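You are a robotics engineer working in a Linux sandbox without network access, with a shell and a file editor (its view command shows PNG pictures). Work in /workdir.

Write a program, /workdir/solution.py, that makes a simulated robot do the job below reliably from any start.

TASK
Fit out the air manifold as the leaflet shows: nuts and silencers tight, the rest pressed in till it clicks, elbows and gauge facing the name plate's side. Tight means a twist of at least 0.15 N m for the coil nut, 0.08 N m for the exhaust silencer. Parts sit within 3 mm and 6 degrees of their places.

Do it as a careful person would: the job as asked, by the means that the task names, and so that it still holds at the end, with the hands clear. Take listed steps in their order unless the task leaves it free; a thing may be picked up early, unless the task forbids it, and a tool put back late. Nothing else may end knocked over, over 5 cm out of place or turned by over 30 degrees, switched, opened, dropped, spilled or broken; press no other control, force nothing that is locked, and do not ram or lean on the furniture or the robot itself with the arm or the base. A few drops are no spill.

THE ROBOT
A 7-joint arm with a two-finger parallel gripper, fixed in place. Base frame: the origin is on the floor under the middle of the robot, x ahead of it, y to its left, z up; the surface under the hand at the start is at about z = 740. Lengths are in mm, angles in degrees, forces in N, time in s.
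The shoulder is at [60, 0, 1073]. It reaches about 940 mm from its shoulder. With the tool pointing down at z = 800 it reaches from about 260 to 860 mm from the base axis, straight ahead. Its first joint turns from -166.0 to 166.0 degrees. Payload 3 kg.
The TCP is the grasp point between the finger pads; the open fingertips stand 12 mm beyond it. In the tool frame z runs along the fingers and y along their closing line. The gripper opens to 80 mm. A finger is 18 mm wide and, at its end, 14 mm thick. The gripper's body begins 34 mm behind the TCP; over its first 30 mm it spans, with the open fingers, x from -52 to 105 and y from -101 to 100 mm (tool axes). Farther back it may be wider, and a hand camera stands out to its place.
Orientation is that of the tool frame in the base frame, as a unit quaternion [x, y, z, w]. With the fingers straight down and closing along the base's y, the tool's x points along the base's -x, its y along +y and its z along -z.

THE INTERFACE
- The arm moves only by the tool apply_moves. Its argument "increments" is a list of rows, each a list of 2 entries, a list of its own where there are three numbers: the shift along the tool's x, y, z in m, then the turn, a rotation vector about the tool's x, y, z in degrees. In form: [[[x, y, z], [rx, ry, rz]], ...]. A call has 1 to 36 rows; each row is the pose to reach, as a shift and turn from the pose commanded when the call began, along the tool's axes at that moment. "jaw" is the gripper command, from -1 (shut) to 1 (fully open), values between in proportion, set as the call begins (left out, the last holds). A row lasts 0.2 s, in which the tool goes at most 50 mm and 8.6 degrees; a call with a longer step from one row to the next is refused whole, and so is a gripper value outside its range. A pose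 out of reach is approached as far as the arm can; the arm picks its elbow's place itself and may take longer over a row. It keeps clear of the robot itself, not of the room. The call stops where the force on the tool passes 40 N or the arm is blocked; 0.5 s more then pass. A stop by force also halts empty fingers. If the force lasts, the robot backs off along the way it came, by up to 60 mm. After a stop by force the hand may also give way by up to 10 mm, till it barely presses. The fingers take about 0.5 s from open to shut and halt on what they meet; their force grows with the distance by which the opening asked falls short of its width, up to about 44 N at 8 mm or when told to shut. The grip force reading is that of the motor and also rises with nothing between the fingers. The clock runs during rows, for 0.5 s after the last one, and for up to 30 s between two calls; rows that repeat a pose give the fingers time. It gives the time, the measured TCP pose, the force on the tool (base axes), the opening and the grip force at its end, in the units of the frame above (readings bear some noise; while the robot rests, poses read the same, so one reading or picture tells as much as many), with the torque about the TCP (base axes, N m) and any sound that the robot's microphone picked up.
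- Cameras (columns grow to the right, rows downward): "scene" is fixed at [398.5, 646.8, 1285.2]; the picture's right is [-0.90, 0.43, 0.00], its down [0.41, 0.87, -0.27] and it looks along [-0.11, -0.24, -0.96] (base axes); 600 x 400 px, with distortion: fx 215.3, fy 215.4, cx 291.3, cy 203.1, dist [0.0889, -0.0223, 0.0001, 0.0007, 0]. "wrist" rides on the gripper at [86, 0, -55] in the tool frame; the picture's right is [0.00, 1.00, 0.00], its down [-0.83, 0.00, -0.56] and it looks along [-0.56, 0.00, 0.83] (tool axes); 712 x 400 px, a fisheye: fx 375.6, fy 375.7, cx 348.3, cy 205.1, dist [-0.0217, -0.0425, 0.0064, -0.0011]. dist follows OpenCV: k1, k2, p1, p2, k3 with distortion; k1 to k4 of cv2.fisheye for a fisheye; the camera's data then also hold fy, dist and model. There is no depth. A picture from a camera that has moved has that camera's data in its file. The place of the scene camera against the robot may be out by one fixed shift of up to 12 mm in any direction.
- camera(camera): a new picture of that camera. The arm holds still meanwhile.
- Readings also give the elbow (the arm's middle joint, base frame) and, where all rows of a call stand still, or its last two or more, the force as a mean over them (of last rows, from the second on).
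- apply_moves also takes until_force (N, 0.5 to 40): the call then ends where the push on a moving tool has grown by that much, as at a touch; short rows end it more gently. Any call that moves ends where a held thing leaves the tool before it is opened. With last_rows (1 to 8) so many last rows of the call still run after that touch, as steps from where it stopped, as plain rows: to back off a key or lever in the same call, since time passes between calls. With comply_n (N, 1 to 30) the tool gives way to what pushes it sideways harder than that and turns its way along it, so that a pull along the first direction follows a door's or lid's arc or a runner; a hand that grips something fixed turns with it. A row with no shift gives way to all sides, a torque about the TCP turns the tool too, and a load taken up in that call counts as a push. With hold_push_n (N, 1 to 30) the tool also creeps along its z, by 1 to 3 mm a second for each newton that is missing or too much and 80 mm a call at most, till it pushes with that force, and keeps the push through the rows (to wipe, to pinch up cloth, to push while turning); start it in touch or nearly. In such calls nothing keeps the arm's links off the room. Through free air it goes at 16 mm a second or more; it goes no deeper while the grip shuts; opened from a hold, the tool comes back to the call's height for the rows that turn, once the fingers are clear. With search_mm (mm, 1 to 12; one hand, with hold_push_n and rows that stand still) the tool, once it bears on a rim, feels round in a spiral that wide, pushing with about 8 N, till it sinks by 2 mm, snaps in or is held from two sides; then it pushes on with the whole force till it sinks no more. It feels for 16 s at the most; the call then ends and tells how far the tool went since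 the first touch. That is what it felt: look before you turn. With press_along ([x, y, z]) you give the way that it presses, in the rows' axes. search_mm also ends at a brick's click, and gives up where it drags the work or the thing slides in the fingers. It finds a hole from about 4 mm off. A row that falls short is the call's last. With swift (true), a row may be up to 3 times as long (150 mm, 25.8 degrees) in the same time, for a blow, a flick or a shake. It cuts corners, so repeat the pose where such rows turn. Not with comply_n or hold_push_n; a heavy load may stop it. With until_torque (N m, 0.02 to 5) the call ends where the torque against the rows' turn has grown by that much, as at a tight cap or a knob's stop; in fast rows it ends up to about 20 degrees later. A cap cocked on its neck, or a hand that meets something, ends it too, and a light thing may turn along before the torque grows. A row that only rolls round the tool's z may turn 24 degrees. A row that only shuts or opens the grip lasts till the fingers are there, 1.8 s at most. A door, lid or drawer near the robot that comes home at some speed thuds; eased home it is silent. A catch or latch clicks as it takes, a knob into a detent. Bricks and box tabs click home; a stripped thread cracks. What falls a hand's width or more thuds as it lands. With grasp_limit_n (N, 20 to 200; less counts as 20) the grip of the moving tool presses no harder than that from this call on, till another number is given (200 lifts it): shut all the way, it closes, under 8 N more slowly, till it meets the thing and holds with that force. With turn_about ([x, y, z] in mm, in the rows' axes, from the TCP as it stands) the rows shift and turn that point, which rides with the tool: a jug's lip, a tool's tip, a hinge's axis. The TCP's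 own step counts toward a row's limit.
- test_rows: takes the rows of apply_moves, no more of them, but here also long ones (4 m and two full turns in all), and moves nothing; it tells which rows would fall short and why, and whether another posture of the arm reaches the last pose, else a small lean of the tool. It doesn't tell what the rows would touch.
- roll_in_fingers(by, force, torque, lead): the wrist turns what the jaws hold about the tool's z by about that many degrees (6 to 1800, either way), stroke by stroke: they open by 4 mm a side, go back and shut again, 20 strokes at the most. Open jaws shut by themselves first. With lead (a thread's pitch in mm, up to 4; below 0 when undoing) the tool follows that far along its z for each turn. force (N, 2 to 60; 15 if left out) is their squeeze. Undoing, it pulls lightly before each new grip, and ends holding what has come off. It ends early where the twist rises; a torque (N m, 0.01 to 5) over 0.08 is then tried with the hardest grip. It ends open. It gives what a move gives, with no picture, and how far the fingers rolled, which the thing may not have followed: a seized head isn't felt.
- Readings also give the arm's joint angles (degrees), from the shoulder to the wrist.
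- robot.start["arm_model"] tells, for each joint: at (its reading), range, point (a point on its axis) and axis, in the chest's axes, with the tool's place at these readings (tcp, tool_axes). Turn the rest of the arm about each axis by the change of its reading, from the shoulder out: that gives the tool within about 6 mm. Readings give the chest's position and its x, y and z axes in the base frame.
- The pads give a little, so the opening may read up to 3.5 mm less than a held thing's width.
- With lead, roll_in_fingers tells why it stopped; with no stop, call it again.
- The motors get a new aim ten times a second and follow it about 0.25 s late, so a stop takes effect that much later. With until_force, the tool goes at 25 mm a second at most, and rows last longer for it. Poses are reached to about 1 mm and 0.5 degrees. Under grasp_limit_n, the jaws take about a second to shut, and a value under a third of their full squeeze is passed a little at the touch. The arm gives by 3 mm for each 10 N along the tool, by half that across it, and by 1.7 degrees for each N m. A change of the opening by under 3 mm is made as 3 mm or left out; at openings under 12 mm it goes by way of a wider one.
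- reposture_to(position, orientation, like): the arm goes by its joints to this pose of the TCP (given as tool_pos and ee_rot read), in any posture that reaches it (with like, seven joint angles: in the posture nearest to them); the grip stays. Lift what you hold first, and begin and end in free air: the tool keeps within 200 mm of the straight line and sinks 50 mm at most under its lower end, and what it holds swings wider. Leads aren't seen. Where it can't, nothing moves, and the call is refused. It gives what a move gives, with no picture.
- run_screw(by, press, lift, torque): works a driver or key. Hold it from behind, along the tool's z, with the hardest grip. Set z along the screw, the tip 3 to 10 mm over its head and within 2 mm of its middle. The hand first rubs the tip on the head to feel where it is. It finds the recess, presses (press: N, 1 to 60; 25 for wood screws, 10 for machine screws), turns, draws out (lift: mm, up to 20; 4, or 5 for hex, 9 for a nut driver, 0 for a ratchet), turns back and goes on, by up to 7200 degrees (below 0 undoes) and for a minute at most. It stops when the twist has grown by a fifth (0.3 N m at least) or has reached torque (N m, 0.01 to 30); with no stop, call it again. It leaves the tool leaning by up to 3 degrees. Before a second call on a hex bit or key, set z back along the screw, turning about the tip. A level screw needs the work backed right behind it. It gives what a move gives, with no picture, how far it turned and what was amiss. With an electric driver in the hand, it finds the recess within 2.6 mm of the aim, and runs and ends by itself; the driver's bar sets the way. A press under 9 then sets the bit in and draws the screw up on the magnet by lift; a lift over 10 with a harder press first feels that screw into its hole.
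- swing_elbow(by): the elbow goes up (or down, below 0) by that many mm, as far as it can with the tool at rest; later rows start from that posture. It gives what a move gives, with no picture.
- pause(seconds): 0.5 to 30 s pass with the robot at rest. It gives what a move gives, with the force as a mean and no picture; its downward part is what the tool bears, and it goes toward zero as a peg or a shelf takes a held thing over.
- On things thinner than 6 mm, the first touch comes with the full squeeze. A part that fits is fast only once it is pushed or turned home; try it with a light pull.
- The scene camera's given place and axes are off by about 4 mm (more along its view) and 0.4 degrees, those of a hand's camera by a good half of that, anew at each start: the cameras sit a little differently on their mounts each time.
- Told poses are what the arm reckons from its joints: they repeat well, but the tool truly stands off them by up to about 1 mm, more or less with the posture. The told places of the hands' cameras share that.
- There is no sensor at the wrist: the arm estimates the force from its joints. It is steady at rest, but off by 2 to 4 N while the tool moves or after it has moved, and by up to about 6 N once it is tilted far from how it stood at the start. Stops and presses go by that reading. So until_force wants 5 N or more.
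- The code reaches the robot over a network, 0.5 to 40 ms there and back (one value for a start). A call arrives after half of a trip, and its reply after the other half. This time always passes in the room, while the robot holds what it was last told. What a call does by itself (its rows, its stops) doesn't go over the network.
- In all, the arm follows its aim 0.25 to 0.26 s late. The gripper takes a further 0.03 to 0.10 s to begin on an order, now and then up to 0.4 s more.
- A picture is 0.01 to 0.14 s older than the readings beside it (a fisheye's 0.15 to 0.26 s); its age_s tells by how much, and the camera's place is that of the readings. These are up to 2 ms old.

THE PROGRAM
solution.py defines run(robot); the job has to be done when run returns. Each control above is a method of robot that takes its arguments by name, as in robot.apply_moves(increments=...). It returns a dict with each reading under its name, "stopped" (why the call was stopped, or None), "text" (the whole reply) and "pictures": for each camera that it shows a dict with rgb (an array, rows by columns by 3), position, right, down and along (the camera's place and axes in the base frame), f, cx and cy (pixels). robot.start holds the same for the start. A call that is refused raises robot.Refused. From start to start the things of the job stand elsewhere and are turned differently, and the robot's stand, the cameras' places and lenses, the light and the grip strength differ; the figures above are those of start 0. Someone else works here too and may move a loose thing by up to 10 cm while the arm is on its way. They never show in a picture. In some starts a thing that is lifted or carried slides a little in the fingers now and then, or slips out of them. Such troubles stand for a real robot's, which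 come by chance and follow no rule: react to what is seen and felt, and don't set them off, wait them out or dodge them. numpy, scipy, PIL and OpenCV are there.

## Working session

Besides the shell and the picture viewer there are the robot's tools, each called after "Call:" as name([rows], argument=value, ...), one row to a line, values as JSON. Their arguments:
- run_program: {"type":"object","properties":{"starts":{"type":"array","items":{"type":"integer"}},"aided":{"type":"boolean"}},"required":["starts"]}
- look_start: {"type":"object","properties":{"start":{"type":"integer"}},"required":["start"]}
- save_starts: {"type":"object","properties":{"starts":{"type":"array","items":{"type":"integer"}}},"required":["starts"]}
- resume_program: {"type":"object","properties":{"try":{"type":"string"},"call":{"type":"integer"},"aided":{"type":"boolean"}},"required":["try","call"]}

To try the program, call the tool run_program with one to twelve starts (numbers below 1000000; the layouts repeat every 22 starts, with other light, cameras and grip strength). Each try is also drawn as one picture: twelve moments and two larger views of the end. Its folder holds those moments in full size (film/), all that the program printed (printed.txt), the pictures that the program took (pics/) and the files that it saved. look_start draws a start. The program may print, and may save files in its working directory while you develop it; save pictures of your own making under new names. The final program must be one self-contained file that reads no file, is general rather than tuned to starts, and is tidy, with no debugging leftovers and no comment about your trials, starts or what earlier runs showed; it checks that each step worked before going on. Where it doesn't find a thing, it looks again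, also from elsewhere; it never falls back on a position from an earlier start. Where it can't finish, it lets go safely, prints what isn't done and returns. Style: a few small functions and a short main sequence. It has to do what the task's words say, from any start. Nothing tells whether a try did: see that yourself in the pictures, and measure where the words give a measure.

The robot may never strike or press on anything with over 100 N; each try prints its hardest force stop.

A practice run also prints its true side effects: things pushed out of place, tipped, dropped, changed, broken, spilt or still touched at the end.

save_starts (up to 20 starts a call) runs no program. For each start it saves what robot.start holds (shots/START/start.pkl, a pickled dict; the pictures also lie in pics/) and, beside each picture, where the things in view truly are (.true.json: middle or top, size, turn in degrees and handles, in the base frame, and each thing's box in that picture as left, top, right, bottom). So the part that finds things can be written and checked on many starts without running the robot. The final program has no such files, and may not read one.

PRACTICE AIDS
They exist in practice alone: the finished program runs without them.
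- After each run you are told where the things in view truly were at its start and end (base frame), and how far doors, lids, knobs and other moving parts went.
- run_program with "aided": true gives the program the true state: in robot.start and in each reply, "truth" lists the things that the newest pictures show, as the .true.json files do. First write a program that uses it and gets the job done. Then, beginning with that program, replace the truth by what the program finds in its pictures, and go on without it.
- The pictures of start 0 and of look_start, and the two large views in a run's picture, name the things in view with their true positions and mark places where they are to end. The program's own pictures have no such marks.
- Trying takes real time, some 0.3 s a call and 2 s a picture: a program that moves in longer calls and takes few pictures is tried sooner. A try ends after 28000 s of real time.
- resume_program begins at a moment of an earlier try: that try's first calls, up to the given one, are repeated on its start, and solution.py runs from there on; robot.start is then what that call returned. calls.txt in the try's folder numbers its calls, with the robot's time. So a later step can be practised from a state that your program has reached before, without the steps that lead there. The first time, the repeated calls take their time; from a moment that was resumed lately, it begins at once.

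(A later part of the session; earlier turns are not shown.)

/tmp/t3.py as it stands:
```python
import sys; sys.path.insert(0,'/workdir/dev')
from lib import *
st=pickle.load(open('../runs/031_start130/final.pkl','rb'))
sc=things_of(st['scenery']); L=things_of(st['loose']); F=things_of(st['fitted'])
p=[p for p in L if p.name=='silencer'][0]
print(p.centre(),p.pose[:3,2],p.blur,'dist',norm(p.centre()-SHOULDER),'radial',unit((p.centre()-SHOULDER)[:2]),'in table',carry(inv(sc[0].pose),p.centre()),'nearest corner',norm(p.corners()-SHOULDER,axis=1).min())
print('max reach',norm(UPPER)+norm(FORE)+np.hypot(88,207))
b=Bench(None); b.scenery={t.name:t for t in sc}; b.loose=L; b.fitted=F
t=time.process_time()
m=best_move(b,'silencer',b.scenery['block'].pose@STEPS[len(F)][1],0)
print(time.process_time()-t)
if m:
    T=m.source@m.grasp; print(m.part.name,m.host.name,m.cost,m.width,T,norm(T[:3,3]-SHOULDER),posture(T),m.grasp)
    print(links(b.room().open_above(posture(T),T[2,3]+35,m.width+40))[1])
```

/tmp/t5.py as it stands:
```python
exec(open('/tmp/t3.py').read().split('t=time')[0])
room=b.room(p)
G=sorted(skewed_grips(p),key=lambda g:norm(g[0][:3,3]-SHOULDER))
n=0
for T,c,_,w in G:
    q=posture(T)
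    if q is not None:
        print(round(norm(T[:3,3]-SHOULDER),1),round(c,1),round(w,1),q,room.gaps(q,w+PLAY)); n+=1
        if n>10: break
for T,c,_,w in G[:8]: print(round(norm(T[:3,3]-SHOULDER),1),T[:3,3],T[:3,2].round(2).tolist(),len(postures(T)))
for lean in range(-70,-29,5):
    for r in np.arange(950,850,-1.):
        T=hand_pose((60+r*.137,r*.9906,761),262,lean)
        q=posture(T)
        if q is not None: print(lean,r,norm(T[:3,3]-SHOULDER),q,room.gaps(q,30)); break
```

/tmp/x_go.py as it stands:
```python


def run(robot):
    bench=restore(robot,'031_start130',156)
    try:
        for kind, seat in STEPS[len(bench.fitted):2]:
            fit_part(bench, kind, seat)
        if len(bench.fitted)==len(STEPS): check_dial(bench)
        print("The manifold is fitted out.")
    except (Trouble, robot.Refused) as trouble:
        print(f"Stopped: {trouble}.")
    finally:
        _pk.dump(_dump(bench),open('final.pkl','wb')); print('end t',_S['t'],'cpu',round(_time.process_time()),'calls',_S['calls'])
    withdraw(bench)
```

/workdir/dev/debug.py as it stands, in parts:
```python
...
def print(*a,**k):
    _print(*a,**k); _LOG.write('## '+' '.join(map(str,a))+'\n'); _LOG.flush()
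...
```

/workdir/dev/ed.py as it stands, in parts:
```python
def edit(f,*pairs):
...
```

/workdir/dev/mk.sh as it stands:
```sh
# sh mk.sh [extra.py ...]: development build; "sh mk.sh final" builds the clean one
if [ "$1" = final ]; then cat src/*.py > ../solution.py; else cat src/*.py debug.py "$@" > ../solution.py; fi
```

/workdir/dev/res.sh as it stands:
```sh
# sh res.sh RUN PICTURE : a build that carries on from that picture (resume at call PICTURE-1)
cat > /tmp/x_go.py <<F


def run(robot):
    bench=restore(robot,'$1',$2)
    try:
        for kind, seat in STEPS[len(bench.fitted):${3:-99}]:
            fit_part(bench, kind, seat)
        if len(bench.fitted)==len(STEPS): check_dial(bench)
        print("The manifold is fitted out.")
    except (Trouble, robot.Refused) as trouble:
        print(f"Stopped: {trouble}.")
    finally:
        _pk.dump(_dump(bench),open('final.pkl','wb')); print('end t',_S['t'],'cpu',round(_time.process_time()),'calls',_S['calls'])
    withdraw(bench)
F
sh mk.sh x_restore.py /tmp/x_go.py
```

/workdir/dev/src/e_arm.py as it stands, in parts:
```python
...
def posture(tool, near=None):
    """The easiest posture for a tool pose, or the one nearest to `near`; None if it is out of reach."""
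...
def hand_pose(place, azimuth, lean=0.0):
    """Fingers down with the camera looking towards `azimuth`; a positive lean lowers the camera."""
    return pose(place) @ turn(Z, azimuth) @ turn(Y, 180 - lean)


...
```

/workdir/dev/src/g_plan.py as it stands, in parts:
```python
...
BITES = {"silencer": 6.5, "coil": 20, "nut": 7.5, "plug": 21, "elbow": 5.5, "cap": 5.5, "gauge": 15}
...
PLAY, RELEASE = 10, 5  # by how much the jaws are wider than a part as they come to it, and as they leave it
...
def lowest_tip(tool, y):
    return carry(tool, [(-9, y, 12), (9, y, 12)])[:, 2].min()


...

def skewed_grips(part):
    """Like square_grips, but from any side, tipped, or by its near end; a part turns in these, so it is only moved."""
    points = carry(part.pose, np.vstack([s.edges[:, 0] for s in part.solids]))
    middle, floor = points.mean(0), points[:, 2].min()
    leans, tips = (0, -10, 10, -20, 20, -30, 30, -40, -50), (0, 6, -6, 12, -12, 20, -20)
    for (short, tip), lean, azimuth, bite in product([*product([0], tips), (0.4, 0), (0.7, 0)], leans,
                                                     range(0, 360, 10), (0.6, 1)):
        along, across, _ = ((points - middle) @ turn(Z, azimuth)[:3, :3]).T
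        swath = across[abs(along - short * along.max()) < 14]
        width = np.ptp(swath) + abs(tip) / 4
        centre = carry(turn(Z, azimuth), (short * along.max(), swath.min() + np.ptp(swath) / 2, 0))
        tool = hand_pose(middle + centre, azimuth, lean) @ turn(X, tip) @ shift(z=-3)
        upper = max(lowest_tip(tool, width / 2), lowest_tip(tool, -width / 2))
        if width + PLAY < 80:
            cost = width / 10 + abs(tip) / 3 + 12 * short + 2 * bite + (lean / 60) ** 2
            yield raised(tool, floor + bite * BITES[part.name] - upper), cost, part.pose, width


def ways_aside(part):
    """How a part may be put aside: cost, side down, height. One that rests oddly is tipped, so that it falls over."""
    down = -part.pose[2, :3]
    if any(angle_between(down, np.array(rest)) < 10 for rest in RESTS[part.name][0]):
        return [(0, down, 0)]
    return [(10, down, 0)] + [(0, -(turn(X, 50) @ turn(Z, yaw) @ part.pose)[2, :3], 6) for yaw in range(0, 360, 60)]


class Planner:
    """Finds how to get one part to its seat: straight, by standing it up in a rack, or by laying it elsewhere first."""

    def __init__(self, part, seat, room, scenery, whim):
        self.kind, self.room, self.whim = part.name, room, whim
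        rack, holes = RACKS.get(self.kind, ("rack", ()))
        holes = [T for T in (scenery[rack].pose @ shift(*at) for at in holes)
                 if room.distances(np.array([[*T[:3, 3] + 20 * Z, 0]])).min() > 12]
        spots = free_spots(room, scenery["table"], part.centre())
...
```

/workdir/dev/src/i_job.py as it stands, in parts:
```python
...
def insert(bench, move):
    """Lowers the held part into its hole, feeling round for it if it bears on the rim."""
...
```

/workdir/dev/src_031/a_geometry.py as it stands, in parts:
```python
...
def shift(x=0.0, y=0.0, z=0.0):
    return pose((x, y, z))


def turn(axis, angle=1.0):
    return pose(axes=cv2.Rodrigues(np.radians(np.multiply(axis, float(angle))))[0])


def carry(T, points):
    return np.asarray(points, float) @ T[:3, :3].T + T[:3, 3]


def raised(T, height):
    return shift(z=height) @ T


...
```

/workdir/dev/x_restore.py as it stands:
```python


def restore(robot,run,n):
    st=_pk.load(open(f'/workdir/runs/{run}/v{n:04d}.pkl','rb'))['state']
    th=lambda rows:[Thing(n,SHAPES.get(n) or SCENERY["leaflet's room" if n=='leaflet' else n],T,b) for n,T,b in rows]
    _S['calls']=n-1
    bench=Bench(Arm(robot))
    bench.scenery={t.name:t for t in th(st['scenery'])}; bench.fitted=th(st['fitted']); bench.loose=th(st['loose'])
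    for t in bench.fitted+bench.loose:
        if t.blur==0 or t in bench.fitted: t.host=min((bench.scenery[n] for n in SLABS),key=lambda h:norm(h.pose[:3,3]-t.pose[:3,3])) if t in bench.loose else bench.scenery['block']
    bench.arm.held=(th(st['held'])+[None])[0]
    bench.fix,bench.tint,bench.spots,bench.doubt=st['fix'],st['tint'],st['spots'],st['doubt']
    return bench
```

```bash
cd /workdir/dev && cut -c1-260 ../runs/032_start130/log.txt | head -60; ls ../runs/032_start130/pics; cat t_crop.py
```

```text
155 t403.1 __init__<<lambda><restore [97.6, 843.1, 805.5] F[0.9, 0.9, 2.1] gap 72.6 q7 -161 
## MOVE silencer [183.3 890.3 748.3] -> table [498.6 388.4 749. ] w 32.2286889872555 lean -40 -40 cost 17.5 cpu 3
156 t406.9 reposture<<genexpr><swing [181.2, 878.6, 806.3] F[2.4, -0.3, 1.1] gap 72.6 q7 -170 
157 t407.9 _picture<look<take [181.1, 878.6, 806.3] F[2.7, 0.1, 1.7] gap 72.6 q7 -170 
## picture 158 take
##   make_out silencer [183.3 890.3 740. ] -> ('same', array([ 0.1,  1. , -0. , -0. , -0. ,  1.1]))
159 t410.7 move<take<take [181.9, 879.6, 806.6] F[3.0, 0.2, 2.8] gap 42.6 q7 -172 joints allow a turn about the tool's z of: [320.0, -50.0]
160 t413.2 move<take<take [180.9, 879.2, 761.9] F[2.4, -0.5, 3.2] gap 42.6 q7 -173 joints allow a turn about the tool's z of: [310.0, -40.0]
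161 t414.1 move<grip<take [180.9, 879.2, 761.8] F[2.8, -0.9, 2.6] gap 0.0 q7 -173 joints allow a turn about the tool's z of: [310.0, -40.0]
162 t415.2 move<grip<take [180.9, 879.2, 761.9] F[2.8, -0.9, 2.6] gap 41.9 q7 -173 joints allow a turn about the tool's z of: [310.0, -40.0]
## Trying again: the silencer was not gripped as meant.
163 t419.0 move<go_straight<travel [181.3, 879.3, 801.4] F[3.0, 0.8, 2.0] gap 41.9 q7 -171 joints allow a turn about the tool's z of: [320.0, -50.0]
164 t419.9 move<grip<travel [181.2, 879.5, 802.1] F[2.2, 0.1, 1.8] gap 79.7 q7 -171 joints allow a turn about the tool's z of: [320.0, -50.0]
165 t421.2 reposture<<genexpr><swing [176.4, 850.8, 853.6] F[1.4, 0.0, 3.4] gap 79.7 q7 -168 
166 t422.2 _picture<look<look_down_at [176.4, 851.1, 853.8] F[0.6, -0.1, 3.2] gap 79.7 q7 -168 
## picture 167 look_down_at
##   make_out silencer [183.2 891.1 740. ] -> None
##   found silencer [189.2 917.8 748.3] [-1.   0.  -0.1]
## MOVE elbow [102.7 846.9 747. ] -> table [101.3 568.  747. ] w 32.16290433154095 lean -30 -30 cost 7.8 cpu 16
168 t431.3 move<grip<travel [176.4, 851.1, 853.9] F[0.5, -0.1, 3.2] gap 71.7 q7 -168 joints allow a turn about the tool's z of: [320.0, -50.0]
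169 t432.3 reposture<<genexpr><swing [96.4, 842.7, 805.2] F[0.9, -1.0, 3.0] gap 71.7 q7 -160 
170 t433.3 _picture<look<take [97.2, 843.2, 804.9] F[1.0, -0.1, 2.2] gap 71.7 q7 -160 
## picture 171 take
##   make_out elbow [102.7 846.9 740. ] -> ('same', array([ 0.4,  0.6, -0. ,  0. , -0. , -0.7]))
172 t436.1 move<take<take [97.6, 843.7, 805.7] F[1.0, 0.0, 2.3] gap 41.9 q7 -160 joints allow a turn about the tool's z of: [310.0, -60.0]
173 t438.6 move<take<take [97.9, 843.8, 760.3] F[0.9, -0.1, 1.5] gap 41.9 q7 -159 joints allow a turn about the tool's z of: [310.0, -60.0]
174 t440.0 move<grip<take [97.4, 843.9, 761.4] F[0.3, 0.0, 4.5] gap 12.5 q7 -159 joints allow a turn about the tool's z of: [310.0, -60.0]
175 t441.7 move<go_straight<travel [97.1, 842.9, 849.3] F[1.7, 0.1, 1.9] gap 12.5 q7 -160 joints allow a turn about the tool's z of: [310.0, -60.0]
176 t446.4 reposture<<genexpr><swing [102.2, 580.6, 849.8] F[-2.2, -0.7, -0.4] gap 12.5 q7 1 
177 t449.8 move<go_straight<travel [102.6, 580.5, 776.3] F[-2.4, -1.3, 1.2] gap 12.5 q7 2 joints allow a turn about the tool's z of: [140.0, -240.0]
178 t451.5 move<lay_down<fit_part [102.3, 580.4, 761.6] F[-1.1, -0.2, 2.3] gap 12.5 q7 2 joints allow a turn about the tool's z of: [140.0, -240.0]
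179 t452.4 move<grip<let_go [102.3, 580.4, 761.6] F[-1.1, -0.1, 2.4] gap 17.3 q7 2 joints allow a turn about the tool's z of: [140.0, -240.0]
180 t453.9 move<let_go<lay_down [102.3, 580.2, 806.5] F[-0.1, -1.2, -0.6] gap 17.3 q7 2 joints allow a turn about the tool's z of: [140.0, -240.0]
## Trying again: no silencer can be brought to its seat.
## Trying again: no silencer can be brought to its seat.
## Trying again: no silencer can be brought to its seat.
## Trying again: no silencer can be brought to its seat.
## Trying again: no silencer can be brought to its seat.
## Trying again: no silencer can be brought to its seat.
## Trying again: no silencer can be brought to its seat.
## Trying again: no silencer can be brought to its seat.
## Trying again: no silencer can be brought to its seat.
## Trying again: no silencer can be brought to its seat.
## Trying again: no silencer can be brought to its seat.
## Stopped: the silencer could not be fitted.
## end t 453.9 cpu 37 calls 181
181 t475.1 move<withdraw<run [102.0, 580.3, 886.8] F[-1.9, -1.2, 0.7] gap 17.3 q7 2 joints allow a turn about the tool's z of: [140.0, -240.0]
192_wrist.json
192_wrist.png
202_wrist.json
202_wrist.png
206_wrist.json
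206_wrist.png
# t_crop.py RUN:n[:x,y,z] ... : crops round the loose part nearest to the tool (or a place), plain and with the outline as then known
from lib import *
ims=[]
for a in sys.argv[1:]:
    run,n,*at=a.split(':'); v,d=load_view(run,int(n)); st=d['state']
    L=things_of(st['loose']); c=np.array(eval(at[0]),float) if at else min(L,key=lambda p:norm((p.centre()-v.tool[:3,3])[:2])).centre()
    p=v.project(c); s=150/(375*36/norm(c-v.eye))
    im=cv2.warpAffine(np.uint8(255*(v.rgb/255)**.7),np.array([[s,0,150-s*p[0]],[0,s,150-s*p[1]]]),(300,300),flags=cv2.INTER_CUBIC)
    th=L+things_of(st['fitted'])+[t.at(v.tool@t.pose) for t in things_of(st['held'])]
    for t in th:
        for q in (v.project(outline(v,t,[o for o in th+things_of(st['scenery']) if o is not t])[0])-p)*s+150: cv2.circle(im,(int(round(q[0])),int(round(q[1]))),0,(0,255,0),-1)
    ims.append(label(im,a[:20]))
sheet(ims,5,'/tmp/a.png')
```

```bash
cd /workdir/dev && cat > /tmp/e1.py <<'E'
import sys; sys.path.insert(0,'/workdir/dev')
from ed import edit
edit('g_plan.py',
(('def skewed_grips(part):','def ways_aside'),'''def skewed_grips(part):
    """Like square_grips, but from any side, tipped, or off the middle; a part shifts in these, so it is only moved."""
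    points = carry(part.pose, np.vstack([s.edges[:, 0] for s in part.solids]))
    middle, floor = points.mean(0), points[:, 2].min()
    skews = [*product((0, 6, -6, 12, -12, 20, -20), [0]), *product([0], (12, -12, 22, -22))]
    for (tip, off), lean, azimuth, bite in product(skews, (0, -10, 10, -20, 20, -30, 30, -40, -50),
                                                   range(0, 360, 10), (0.6, 1)):
        along, across, _ = ((points - middle) @ turn(Z, azimuth)[:3, :3]).T
        swath = across[abs(along) < 14]
        width = np.ptp(swath) + abs(tip) / 4 + 2 * abs(off)
        centre = carry(turn(Z, azimuth), (0, swath.min() + np.ptp(swath) / 2 + off, 0))
        tool = hand_pose(middle + centre, azimuth, lean) @ turn(X, tip) @ shift(z=-3)
        upper = max(lowest_tip(tool, width / 2), lowest_tip(tool, -width / 2))
        if width + PLAY < 80:
            cost = width / 10 + abs(tip) / 3 + abs(off) / 3 + 2 * bite + (lean / 60) ** 2
            yield raised(tool, floor + bite * BITES[part.name] - upper), cost, part.pose, width


'''))
E
python3 /tmp/e1.py; python3 /tmp/t5.py | cut -c1-200 | head -24; python3 /tmp/t3.py
```

```text
[183.3 890.3 748.3] [-0.7  0.7 -0.1] 215.7628334573281 dist 955.5933835426576 radial [0.1 1. ] in table [-480.8   73.1    8.3] nearest corner 941.5468858320155
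max reach 944.2830810521552
931.1 [172.9 870.  761.2] [-0.66, 0.38, -0.64] 0
931.1 [172.6 870.2 761.5] [-0.56, 0.32, -0.77] 0
931.3 [172.2 870.4 761.4] [-0.43, 0.25, -0.87] 0
931.3 [172.2 870.4 761.4] [-0.43, 0.25, -0.87] 0
931.6 [171.8 870.6 760.9] [-0.3, 0.17, -0.94] 0
931.6 [171.8 870.6 760.9] [-0.3, 0.17, -0.94] 0
931.9 [172.9 870.  758.6] [-0.66, 0.38, -0.64] 0
931.9 [172.6 870.2 758.9] [-0.56, 0.32, -0.77] 0
-70 862.0 916.7500319082842 [  83.6   95.4   -5.    39.5    0.5  -24.8 -175. ] [-45.6 158.3  53.4  51.2 159.4 160.4 221.4 222.4  98.5  99.5 -59.8  53.   54.5  63.5  64.5  71.5  84.6  67.7 125.8  77.1 
-65 874.0 928.0430032748267 [  82.8   95.4   -3.9   36.    -2.   -16.5 -174. ] [-25.8 156.5  59.3  66.8 160.6 161.6 216.9 217.9 102.7 103.7 -46.3  58.   67.5  76.6  65.8  72.8  92.8  69.  124.4  76.4 
-60 883.0 936.5242778278841 [  82.    95.8   -0.8   32.1   -2.2   -7.9 -177. ] [ -6.6 157.2  63.8  76.5 160.  158.  212.4 213.4 104.5 105.5 -27.   59.9  74.4  83.4  68.9  75.9  95.9  72.1 125.   84.2 
-55 888.0 941.2402620393159 [  81.8   94.5    0.2   31.4   -2.2   -0.9 -178. ] [  5.4 156.2  68.9  91.1 162.7 157.6 211.5 212.5 108.2 108.4  -7.7  68.4  87.4  96.4  81.3  81.5  98.6  84.5 126.1  88.9 
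-50 890.0 943.1274754008601 [  81.6   92.3    1.    32.5   -3.     5.2 -178. ] [  6.4 160.1  78.1 101.1 162.  163.  210.3 211.3 112.6 113.6   6.2  84.4 103.4 112.4  98.3  98.5 100.5  97.5 134.5  92.  
-45 890.0 943.1274754008601 [  81.8   90.8    0.7   32.3   -1.6   11.9 -179. ] [  6.2 162.8  92.5 106.  163.5 164.5 211.7 212.7 115.7 116.7  12.3  97.4 116.4 123.3 106.  112.9 113.7 102.2 139.2  93.3 
-40 888.0 941.2402620393159 [  81.7   90.2    1.2   30.8   -2.1   19.1 -179. ] [  6.  163.3 106.4 110.5 162.9 163.9 210.7 211.7 117.9 118.9  14.8 109.3 121.7 126.9 110.  120.6 127.6 106.2 141.6  95.7 
-35 883.0 936.5242778278841 [  81.6   88.1    1.5   32.    -2.4   24.9 -179. ] [  6.  163.5 121.9 121.8 166.4 163.6 210.3 211.3 122.  121.9  15.5 124.1 125.4 130.5 113.4 124.  141.7 115.2 144.1 100.6 
-30 876.0 929.9268878182629 [  81.4   86.4    1.8   32.7   -2.7   31.  -179. ] [  6.1 163.5 135.5 136.9 177.8 166.8 218.6 210.7 135.3 124.3  15.3 130.6 128.3 136.1 127.1 127.3 144.6 130.3 158.2 102.4 
[183.3 890.3 748.3] [-0.7  0.7 -0.1] 215.7628334573281 dist 955.5933835426576 radial [0.1 1. ] in table [-480.8   73.1    8.3] nearest corner 941.5468858320155
max reach 944.2830810521552
1.9050401869999998
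```

```bash
cd /workdir/dev && cat > /tmp/t6.py <<'E'
exec(open('/tmp/t3.py').read().split('t=time')[0])
room=b.room(p)
for lean in (-55,-50,-45,-40):
    row=[]
    for al in range(-40,41,10):
        for r in np.arange(900,850,-1.):
            T=hand_pose((60+r*.137,r*.9906,760),262+al,lean)
            q=posture(T)
            if q is not None: row.append((al,int(r),int(q[6]))); break
    print(lean,row)
E
python3 /tmp/t6.py
```

```text
[183.3 890.3 748.3] [-0.7  0.7 -0.1] 215.7628334573281 dist 955.5933835426576 radial [0.1 1. ] in table [-480.8   73.1    8.3] nearest corner 941.5468858320155
max reach 944.2830810521552
-55 [(-40, 879, -97), (-30, 887, -104), (-20, 890, -118), (-10, 889, -143), (0, 888, -179), (10, 888, -202), (20, 889, 112), (30, 887, 103), (40, 879, 95)]
-50 [(-40, 877, -103), (-30, 886, -116), (-20, 890, -131), (-10, 890, -150), (0, 890, -178), (10, 890, -200), (20, 887, 115), (30, 886, 115), (40, 877, 102)]
-45 [(-40, 874, -109), (-30, 883, -122), (-20, 888, -138), (-10, 890, -157), (0, 890, -179), (10, 890, -199), (20, 884, -205), (30, 882, 115), (40, 874, 107)]
-40 [(-40, 870, -114), (-30, 879, -127), (-20, 884, -141), (-10, 887, -160), (0, 888, -179), (10, 887, -196), (20, 883, -205), (30, 876, 115), (40, 870, 112)]
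```

```bash
cd /workdir/dev && sed -i 's|centre = carry(turn(Z, azimuth), (0, swath.min() + np.ptp(swath) / 2 + off, 0))|centre = carry(turn(Z, azimuth), (abs(off) / 5, swath.min() + np.ptp(swath) / 2 + off, 0))|' src/g_plan.py && python3 /tmp/t5.py | cut -c1-140 | head -10; python3 /tmp/t3.py
```

```text
[183.3 890.3 748.3] [-0.7  0.7 -0.1] 215.7628334573281 dist 955.5933835426576 radial [0.1 1. ] in table [-480.8   73.1    8.3] nearest corne
max reach 944.2830810521552
943.3 12.5 58.3 [  90.8   95.8  -33.2   27.1   -2.8   16.9 -131. ] [  6.6 172.7 128.2 135.2 202.2 203.2 257.7 258.7 146.3 147.3  11.4 100.3 
929.5 [176.7 867.8 761.2] [-0.66, 0.38, -0.64] 0
929.5 [176.4 868.  761.5] [-0.56, 0.32, -0.77] 0
929.7 [176.  868.2 761.4] [-0.43, 0.25, -0.87] 0
930.0 [175.6 868.4 760.9] [-0.3, 0.17, -0.94] 0
930.4 [176.7 867.8 758.6] [-0.66, 0.38, -0.64] 0
930.4 [176.4 868.  758.9] [-0.56, 0.32, -0.77] 0
930.5 [172.9 869.4 761.2] [-0.59, 0.49, -0.64] 0
[183.3 890.3 748.3] [-0.7  0.7 -0.1] 215.7628334573281 dist 955.5933835426576 radial [0.1 1. ] in table [-480.8   73.1    8.3] nearest corner 941.5468858320155
max reach 944.2830810521552
2.221145287
silencer table 18.999164156813755 58.33462423619014 [[  0.3   0.9   0.4 191.4]
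 [  0.6  -0.5   0.7 880.5]
 [  0.8   0.   -0.6 761.2]
 [  0.    0.    0.    1. ]] 943.2788812361226 [  90.8   95.8  -33.2   27.1   -2.8   16.9 -131. ] [[ -0.8   0.1   0.6 -12. ]
 [ -0.6  -0.3  -0.7   1.1]
 [  0.1  -1.    0.2  -1.9]
 [  0.    0.    0.    1. ]]
[[  0.3   0.9   0.4 191.4]
 [  0.6  -0.5   0.7 880.5]
 [  0.8   0.   -0.6 806.2]
 [  0.    0.    0.    1. ]]
```

```bash
cd /workdir/dev && sh res.sh 031_start130 156 2
```

```text
(no output)
```

Call:
resume_program(try="031_start130", call=155)

```text
start 130: the program ran to its end; ended at 525 s after 45 calls; force stops 2, the hardest at 48 N; side effects: none; picture: runs/033_start130/film.png
truly, at the start (base frame, mm): manifold block middle [340.0, 329.0, 777.0], turned 136.0 degrees; solenoid coil middle [748.0, 111.0, 756.0], turned 19.0 degrees; solenoid coil middle [701.0, 42.0, 756.0], turned 104.0 degrees; solenoid coil middle [603.0, 208.0, 756.0], turned -133.0 degrees; coil nut middle [386.0, 449.0, 746.0], turned -94.0 degrees; coil plug middle [458.0, 484.0, 753.0], turned -114.0 degrees; elbow fitting middle [168.0, 510.0, 747.0], turned -82.0 degrees; blanking cap middle [370.0, 574.0, 747.0], turned -92.0 degrees; coil nut middle [593.0, 141.0, 746.0], turned -170.0 degrees; coil plug middle [603.0, 455.0, 753.0], turned 43.0 degrees; elbow fitting middle [328.0, 481.0, 747.0], turned -32.0 degrees; blanking cap middle [481.0, 596.0, 747.0], turned -113.0 degrees; coil nut middle [839.0, 242.0, 746.0], turned 129.0 degrees; coil plug middle [476.0, 95.0, 753.0], turned -88.0 degrees; elbow fitting middle [103.0, 847.0, 747.0], turned -35.0 degrees; blanking cap middle [64.0, 483.0, 747.0], turned -4.0 degrees
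truly, at the end (base frame, mm): manifold block middle [339.0, 328.0, 777.0], turned 136.0 degrees; solenoid coil middle [603.0, 208.0, 756.0], turned -133.0 degrees; coil nut middle [386.0, 449.0, 746.0], turned -94.0 degrees; coil plug middle [458.0, 484.0, 753.0], turned -114.0 degrees; elbow fitting middle [168.0, 510.0, 747.0], turned -82.0 degrees; blanking cap middle [370.0, 574.0, 747.0], turned -92.0 degrees; coil plug middle [603.0, 455.0, 753.0], turned 43.0 degrees; elbow fitting middle [328.0, 481.0, 747.0], turned -32.0 degrees; blanking cap middle [481.0, 596.0, 747.0], turned -113.0 degrees; coil nut middle [839.0, 242.0, 746.0], turned 129.0 degrees; coil plug middle [476.0, 95.0, 753.0], turned -88.0 degrees; elbow fitting middle [493.0, 380.0, 747.0], turned 30.0 degrees; blanking cap middle [64.0, 483.0, 747.0], turned -4.0 degrees; pressure gauge middle [33.0, 646.0, 750.0], turned -74.0 degrees; exhaust silencer middle [239.0, 392.0, 786.0], turned 48.0 degrees; exhaust silencer middle [183.0, 891.0, 748.0], turned 135.0 degrees
Trying again: there is no room to grip the silencer.
Trying again: the elbow was not gripped as meant.
Trying again: the elbow was not gripped as meant.
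Trying again: no silencer can be brought to its seat.
Trying again: no silencer can be brought to its seat.
Trying again: no silencer can be brought to its seat.
Trying again: no silencer can be brought to its seat.
Trying again: no silencer can be brought to its seat.
Trying again: no silencer can be brought to its seat.
Trying again: no silencer can be brought to its seat.
Trying again: no silencer can be brought to its seat.
Trying again: no silencer can be brought to its seat.
Stopped: the silencer could not be fitted.
end t 505.9 cpu 65 calls 200
```

```bash
cd /workdir/dev && cut -c1-280 ../runs/033_start130/log.txt | head -70; ls ../runs/033_start130/pics
```

```text
155 t403.1 __init__<<lambda><restore [97.6, 843.1, 805.5] F[0.9, 0.9, 2.1] gap 72.6 q7 -161 
## MOVE silencer [183.3 890.3 748.3] -> table [482.9 384.2 749. ] w 58.33462423619014 lean -50 -50 cost 19.0 cpu 3
156 t406.4 move<grip<travel [97.7, 843.1, 805.4] F[0.9, 0.9, 2.1] gap 79.7 q7 -161 joints allow a turn about the tool's z of: [310.0, -60.0]
157 t408.2 reposture<<genexpr><swing [191.5, 880.5, 805.6] F[1.3, -0.4, 2.4] gap 79.7 q7 -114 
158 t409.2 _picture<look<take [191.3, 880.6, 806.0] F[1.3, -0.5, 2.3] gap 79.7 q7 -114 
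## picture 159 take
##   make_out silencer [183.3 890.3 740. ] -> ('same', array([-0. ,  0.9, -0. ,  0. ,  0. , -0. ]))
## Trying again: there is no room to grip the silencer.
## MOVE elbow [102.7 846.9 747. ] -> table [-77.3 669.5 747. ] w 29.72344350902633 lean 20 20 cost 7.9 cpu 11
160 t418.8 move<go_straight<travel [191.2, 880.7, 849.7] F[2.8, 0.3, 2.1] gap 79.7 q7 -114 joints allow a turn about the tool's z of: [280.0, -100.0]
161 t419.8 move<grip<travel [191.3, 880.8, 849.7] F[2.8, 0.3, 2.0] gap 69.4 q7 -114 joints allow a turn about the tool's z of: [280.0, -100.0]
162 t422.8 reposture<<genexpr><swing [95.7, 843.7, 804.8] F[1.0, -0.7, 0.5] gap 69.4 q7 -16 
163 t423.8 _picture<look<take [95.7, 843.6, 804.5] F[0.8, -0.6, 0.6] gap 69.4 q7 -17 
## picture 164 take
##   make_out elbow [102.7 846.9 740. ] -> ('same', array([ 0.2, -0.5, -0. ,  0. ,  0. , -0.4]))
165 t426.7 move<take<take [95.9, 842.5, 804.7] F[0.2, -0.2, 1.4] gap 39.7 q7 -16 joints allow a turn about the tool's z of: [150.0, -210.0]
166 t429.2 move<take<take [96.0, 842.7, 760.2] F[0.2, -0.8, 2.2] gap 39.7 q7 -16 joints allow a turn about the tool's z of: [150.0, -210.0]
167 t430.1 move<grip<take [96.2, 845.3, 768.0] F[-0.5, 0.3, 2.8] gap 0.0 q7 -16 joints allow a turn about the tool's z of: [150.0, -210.0] | stops so far: 1, the hardest at 48 N | stopped in row 1: the force on the tool passed its limit at 48 N (the readings are from after the st
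168 t431.0 move<grip<take [96.0, 845.4, 766.9] F[-0.3, -1.5, 1.6] gap 40.0 q7 -16 joints allow a turn about the tool's z of: [150.0, -210.0] | stops so far: 1, the hardest at 48 N
## Trying again: the elbow was not gripped as meant.
169 t438.9 move<go_straight<travel [96.4, 845.1, 805.5] F[1.3, 0.6, 1.0] gap 40.0 q7 -16 joints allow a turn about the tool's z of: [150.0, -210.0] | stops so far: 1, the hardest at 48 N
170 t439.9 move<grip<travel [96.4, 845.2, 805.7] F[1.0, 0.8, 1.0] gap 80.0 q7 -16 joints allow a turn about the tool's z of: [150.0, -210.0] | stops so far: 1, the hardest at 48 N
171 t444.0 reposture<<genexpr><swing [95.5, 807.0, 852.4] F[1.1, 1.2, 1.9] gap 80.0 q7 -159 stops so far: 1, the hardest at 48 N
172 t445.0 _picture<look<look_down_at [96.0, 807.1, 852.6] F[0.6, 0.8, 2.0] gap 80.0 q7 -159 stops so far: 1, the hardest at 48 N
## picture 173 look_down_at
##   make_out elbow [102.8 846.4 740. ] -> ('elbow', array([103.3, 842.3, 747. ]), array([ 1., -0., -0.]))
## MOVE elbow [103.3 842.3 747. ] -> table [497.3 370.1 747. ] w 30.067705332328337 lean -30 -30 cost 7.7 cpu 28
174 t453.7 move<grip<travel [96.0, 807.1, 852.5] F[0.7, 0.8, 2.1] gap 70.1 q7 -159 joints allow a turn about the tool's z of: [330.0, -70.0] | stops so far: 1, the hardest at 48 N
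175 t454.9 reposture<<genexpr><swing [95.5, 840.9, 805.3] F[0.7, -0.7, 1.4] gap 70.1 q7 -165 stops so far: 1, the hardest at 48 N
176 t455.9 _picture<look<take [95.7, 840.8, 805.4] F[1.2, -0.6, 0.8] gap 70.1 q7 -165 stops so far: 1, the hardest at 48 N
## picture 177 take
##   make_out elbow [103.3 842.3 740. ] -> ('same', array([ 0.5, -0. , -0. ,  0. , -0. , -0.4]))
178 t458.8 move<take<take [95.6, 840.8, 805.3] F[1.1, 1.0, 0.8] gap 40.0 q7 -164 joints allow a turn about the tool's z of: [310.0, -60.0] | stops so far: 1, the hardest at 48 N
179 t461.3 move<take<take [95.6, 840.8, 760.9] F[0.3, -0.6, 2.7] gap 40.0 q7 -163 joints allow a turn about the tool's z of: [310.0, -60.0] | stops so far: 1, the hardest at 48 N
180 t462.4 move<grip<take [95.4, 842.4, 768.4] F[1.0, -0.8, 6.6] gap 0.0 q7 -163 joints allow a turn about the tool's z of: [310.0, -60.0] | stops so far: 2, the hardest at 48 N | stopped in row 1: the force on the tool passed its limit at 43 N (the readings are from after the st
181 t463.7 move<grip<take [95.4, 842.1, 768.2] F[0.9, -0.6, 2.1] gap 40.0 q7 -163 joints allow a turn about the tool's z of: [310.0, -60.0] | stops so far: 2, the hardest at 48 N
## Trying again: the elbow was not gripped as meant.
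182 t471.3 move<go_straight<travel [95.8, 840.7, 797.1] F[0.7, 1.1, 2.1] gap 40.0 q7 -163 joints allow a turn about the tool's z of: [310.0, -60.0] | stops so far: 2, the hardest at 48 N
183 t472.2 move<grip<travel [95.8, 840.9, 797.3] F[1.1, 0.9, 1.7] gap 80.0 q7 -163 joints allow a turn about the tool's z of: [310.0, -60.0] | stops so far: 2, the hardest at 48 N
184 t473.5 reposture<<genexpr><swing [97.2, 803.2, 852.7] F[3.6, 0.8, 1.2] gap 80.0 q7 -160 stops so far: 2, the hardest at 48 N
185 t474.5 _picture<look<look_down_at [97.0, 803.2, 852.2] F[3.5, 0.8, 1.2] gap 80.0 q7 -160 stops so far: 2, the hardest at 48 N
## picture 186 look_down_at
##   make_out elbow [103.7 842.3 740. ] -> ('elbow', array([113.8, 842. , 747. ]), array([ 1., -0., -0.]))
## MOVE elbow [113.8 842.  747. ] -> table [483.5 378.8 747. ] w 29.829904811877135 lean 20 20 cost 7.9 cpu 44
187 t483.2 move<grip<travel [97.0, 803.2, 852.3] F[3.5, 0.8, 1.2] gap 70.1 q7 -160 joints allow a turn about the tool's z of: [330.0, -80.0] | stops so far: 2, the hardest at 48 N
188 t487.2 reposture<<genexpr><swing [106.7, 838.0, 805.2] F[0.7, -0.3, 2.0] gap 70.1 q7 -18 stops so far: 2, the hardest at 48 N
189 t488.2 _picture<look<take [106.8, 838.1, 805.3] F[0.7, -0.3, 1.9] gap 70.1 q7 -18 stops so far: 2, the hardest at 48 N
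## picture 190 take
##   make_out elbow [113.8 842.  740. ] -> ('same', array([ 0.2, -0.5, -0. ,  0. ,  0. ,  0.6]))
191 t491.1 move<take<take [106.8, 838.1, 805.2] F[1.1, -0.4, 1.9] gap 40.0 q7 -18 joints allow a turn about the tool's z of: [150.0, -210.0] | stops so far: 2, the hardest at 48 N
192 t493.6 move<take<take [107.0, 838.1, 760.1] F[0.1, 0.3, 2.7] gap 40.0 q7 -18 joints allow a turn about the tool's z of: [150.0, -210.0] | stops so far: 2, the hardest at 48 N
193 t494.5 move<grip<take [106.7, 838.1, 760.3] F[1.1, 0.4, 0.9] gap 22.7 q7 -19 joints allow a turn about the tool's z of: [150.0, -210.0] | stops so far: 2, the hardest at 48 N
194 t496.3 move<go_straight<travel [106.9, 837.2, 849.3] F[0.7, -0.2, 0.4] gap 22.7 q7 -18 joints allow a turn about the tool's z of: [150.0, -210.0] | stops so far: 2, the hardest at 48 N
195 t500.0 reposture<<genexpr><swing [492.7, 370.2, 805.1] F[0.6, 1.1, 0.4] gap 22.4 q7 -141 stops so far: 2, the hardest at 48 N
196 t501.7 move<go_straight<travel [492.5, 370.2, 774.9] F[0.7, -0.3, 0.2] gap 22.4 q7 -142 joints allow a turn about the tool's z of: [280.0, -110.0] | stops so far: 2, the hardest at 48 N
197 t503.4 move<lay_down<fit_part [492.8, 370.1, 760.7] F[0.8, -1.1, 1.0] gap 22.4 q7 -142 joints allow a turn about the tool's z of: [280.0, -110.0] | stops so far: 2, the hardest at 48 N
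198 t504.4 move<grip<let_go [492.8, 370.1, 760.7] F[0.8, -1.1, 1.2] gap 27.5 q7 -142 joints allow a turn about the tool's z of: [280.0, -110.0] | stops so far: 2, the hardest at 48 N
199 t505.9 move<let_go<lay_down [492.6, 369.9, 804.8] F[-0.1, 1.3, -0.2] gap 27.5 q7 -140 joints allow a turn about the tool's z of: [280.0, -110.0] | stops so far: 2, the hardest at 48 N
## Trying again: no silencer can be brought to its seat.
## Trying again: no silencer can be brought to its seat.
## Trying again: no silencer can be brought to its seat.
## Trying again: no silencer can be brought to its seat.
## Trying again: no silencer can be brought to its seat.
## Trying again: no silencer can be brought to its seat.
## Trying again: no silencer can be brought to its seat.
## Trying again: no silencer can be brought to its seat.
## Trying again: no silencer can be brought to its seat.
## Stopped: the silencer could not be fitted.
## end t 505.9 cpu 65 calls 200
200 t525.4 move<withdraw<run [492.2, 370.1, 886.2] F[-0.4, -0.6, -0.5] gap 27.5 q7 -138 joints allow a turn about the tool's z of: [270.0, -110.0] | stops so far: 2, the hardest at 48 N
194_wrist.json
194_wrist.png
200_wrist.json
200_wrist.png
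209_wrist.json
209_wrist.png
214_wrist.json
214_wrist.png
223_wrist.json
223_wrist.png
228_wrist.json
228_wrist.png
```

```bash
cd /workdir/dev && cat > /tmp/e1.py <<'E'
import sys; sys.path.insert(0,'/workdir/dev')
from ed import edit
old=open('/workdir/dev/src_031/g_plan.py').read()
old=old[old.index('def skewed_grips'):old.index('class Planner')]
old=old.replace('(0.6, 1)','(0.45, 1)').replace('2 * bite','4 * bite')
edit('g_plan.py',(('def skewed_grips(part):','def ways_aside'),old))
E
python3 /tmp/e1.py; diff src_031 src; sh res.sh 031_start128 959
```

```text
diff src_031/d_parts.py src/d_parts.py
9c9
<     tipped = turn(unit(axis) if axis.any() else X, angle_between(np.array(down), -Z))
---
>     tipped = turn(unit(axis) if norm(axis) > 1e-6 else X, angle_between(np.array(down), -Z))
diff src_031/g_plan.py src/g_plan.py
80c80
<                                             range(0, 360, 10), (0.6, 1)):
---
>                                             range(0, 360, 10), (0.45, 1)):
88c88
<             cost = width / 10 + abs(tip) / 3 + 2 * bite + (lean / 60) ** 2
---
>             cost = width / 10 + abs(tip) / 3 + 4 * bite + (lean / 60) ** 2
91a92,99
> def ways_aside(part):
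>     """How a part may be put aside: cost, side down, height. One that rests oddly is tipped, so that it falls over."""
>     down = -part.pose[2, :3]
>     if any(angle_between(down, np.array(rest)) < 10 for rest in RESTS[part.name][0]):
>         return [(0, down, 0)]
>     return [(10, down, 0)] + [(0, -(turn(X, 50) @ turn(Z, yaw) @ part.pose)[2, :3], 6) for yaw in range(0, 360, 60)]
> 
> 
109,110c117,118
<             "aside": [(0, resting(self.kind, -part.pose[2, :3], yaw, spot).pose)
<                       for spot, yaw in product(spots, range(0, 360, 30))],
---
>             "aside": [(cost, raised(resting(self.kind, down, yaw, spot).pose, drop))
>                       for spot, (cost, down, drop), yaw in product(spots, ways_aside(part), range(0, 360, 30))],
```

Call:
resume_program(try="031_start128", call=958)

```text
start 128: the program ran to its end; ended at 2932 s after 134 calls; force stops 3, the hardest at 40 N; side effects: none; picture: runs/034_start128/film.png
truly, at the start (base frame, mm): manifold block middle [475.0, 395.0, 777.0], turned 70.0 degrees; solenoid coil middle [700.0, -4.0, 756.0], turned -8.0 degrees; solenoid coil middle [797.0, 75.0, 756.0], turned 26.0 degrees; solenoid coil middle [535.0, 168.0, 756.0], turned -19.0 degrees; coil nut middle [623.0, 236.0, 746.0], turned 42.0 degrees; coil plug middle [789.0, 364.0, 753.0], turned 115.0 degrees; elbow fitting middle [435.0, 657.0, 747.0], turned 179.0 degrees; blanking cap middle [241.0, 529.0, 747.0], turned -108.0 degrees; coil nut middle [700.0, 90.0, 746.0], turned 60.0 degrees; coil plug middle [721.0, 181.0, 753.0], turned -8.0 degrees; elbow fitting middle [602.0, 553.0, 747.0], turned -34.0 degrees; blanking cap middle [338.0, 483.0, 747.0], turned -67.0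 degrees; coil nut middle [677.0, 247.0, 746.0], turned 66.0 degrees; coil plug middle [870.0, 340.0, 753.0], turned 60.0 degrees; elbow fitting middle [388.0, 512.0, 747.0], turned -125.0 degrees; blanking cap middle [230.0, 449.0, 747.0], turned -17.0 degrees
truly, at the end (base frame, mm): manifold block middle [475.0, 396.0, 777.0], turned 70.0 degrees; solenoid coil middle [470.0, 466.0, 790.0], turned 70.0 degrees; solenoid coil middle [426.0, 346.0, 790.0], turned 70.0 degrees; solenoid coil middle [448.0, 406.0, 790.0], turned 70.0 degrees; coil nut middle [484.0, 461.0, 812.0], turned 120.0 degrees; coil plug middle [407.0, 352.0, 798.0], turned 70.0 degrees; elbow fitting middle [536.0, 276.0, 747.0], turned 62.0 degrees; coil nut middle [461.0, 401.0, 812.0], turned 112.0 degrees; coil plug middle [429.0, 413.0, 797.0], turned 70.0 degrees; elbow fitting middle [294.0, 601.0, 765.0], turned -150.0 degrees; blanking cap middle [338.0, 483.0, 747.0], turned -67.0 degrees; coil plug middle [451.0, 472.0, 798.0], turned 69.0 degrees; elbow fitting middle [636.0, 125.0, 747.0], turned 81.0 degrees; blanking cap middle [505.0, 402.0, 775.0], turned -71.0 degrees; pressure gauge middle [122.0, 686.0, 750.0], turned 21.0 degrees; exhaust silencer middle [494.0, 514.0, 786.0], turned 176.0 degrees
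Trying again: the hand met something on its way to the cap.
Trying again: the hand met something on its way to the cap.
Trying again: the hand met something on its way to the cap.
Trying again: the hand met something on its way to the cap.
Trying again: the hand met something on its way to the cap.
Trying again: the hand met something on its way to the cap.
Trying again: the hand met something on its way to the cap.
Trying again: the hand met something on its way to the cap.
Trying again: the hand met something on its way to the cap.
Trying again: the hand met something on its way to the cap.
Trying again: the hand met something on its way to the cap.
Trying again: the hand met something on its way to the cap.
Stopped: the cap could not be fitted.
end t 2931.0 cpu 275 calls 1092
```

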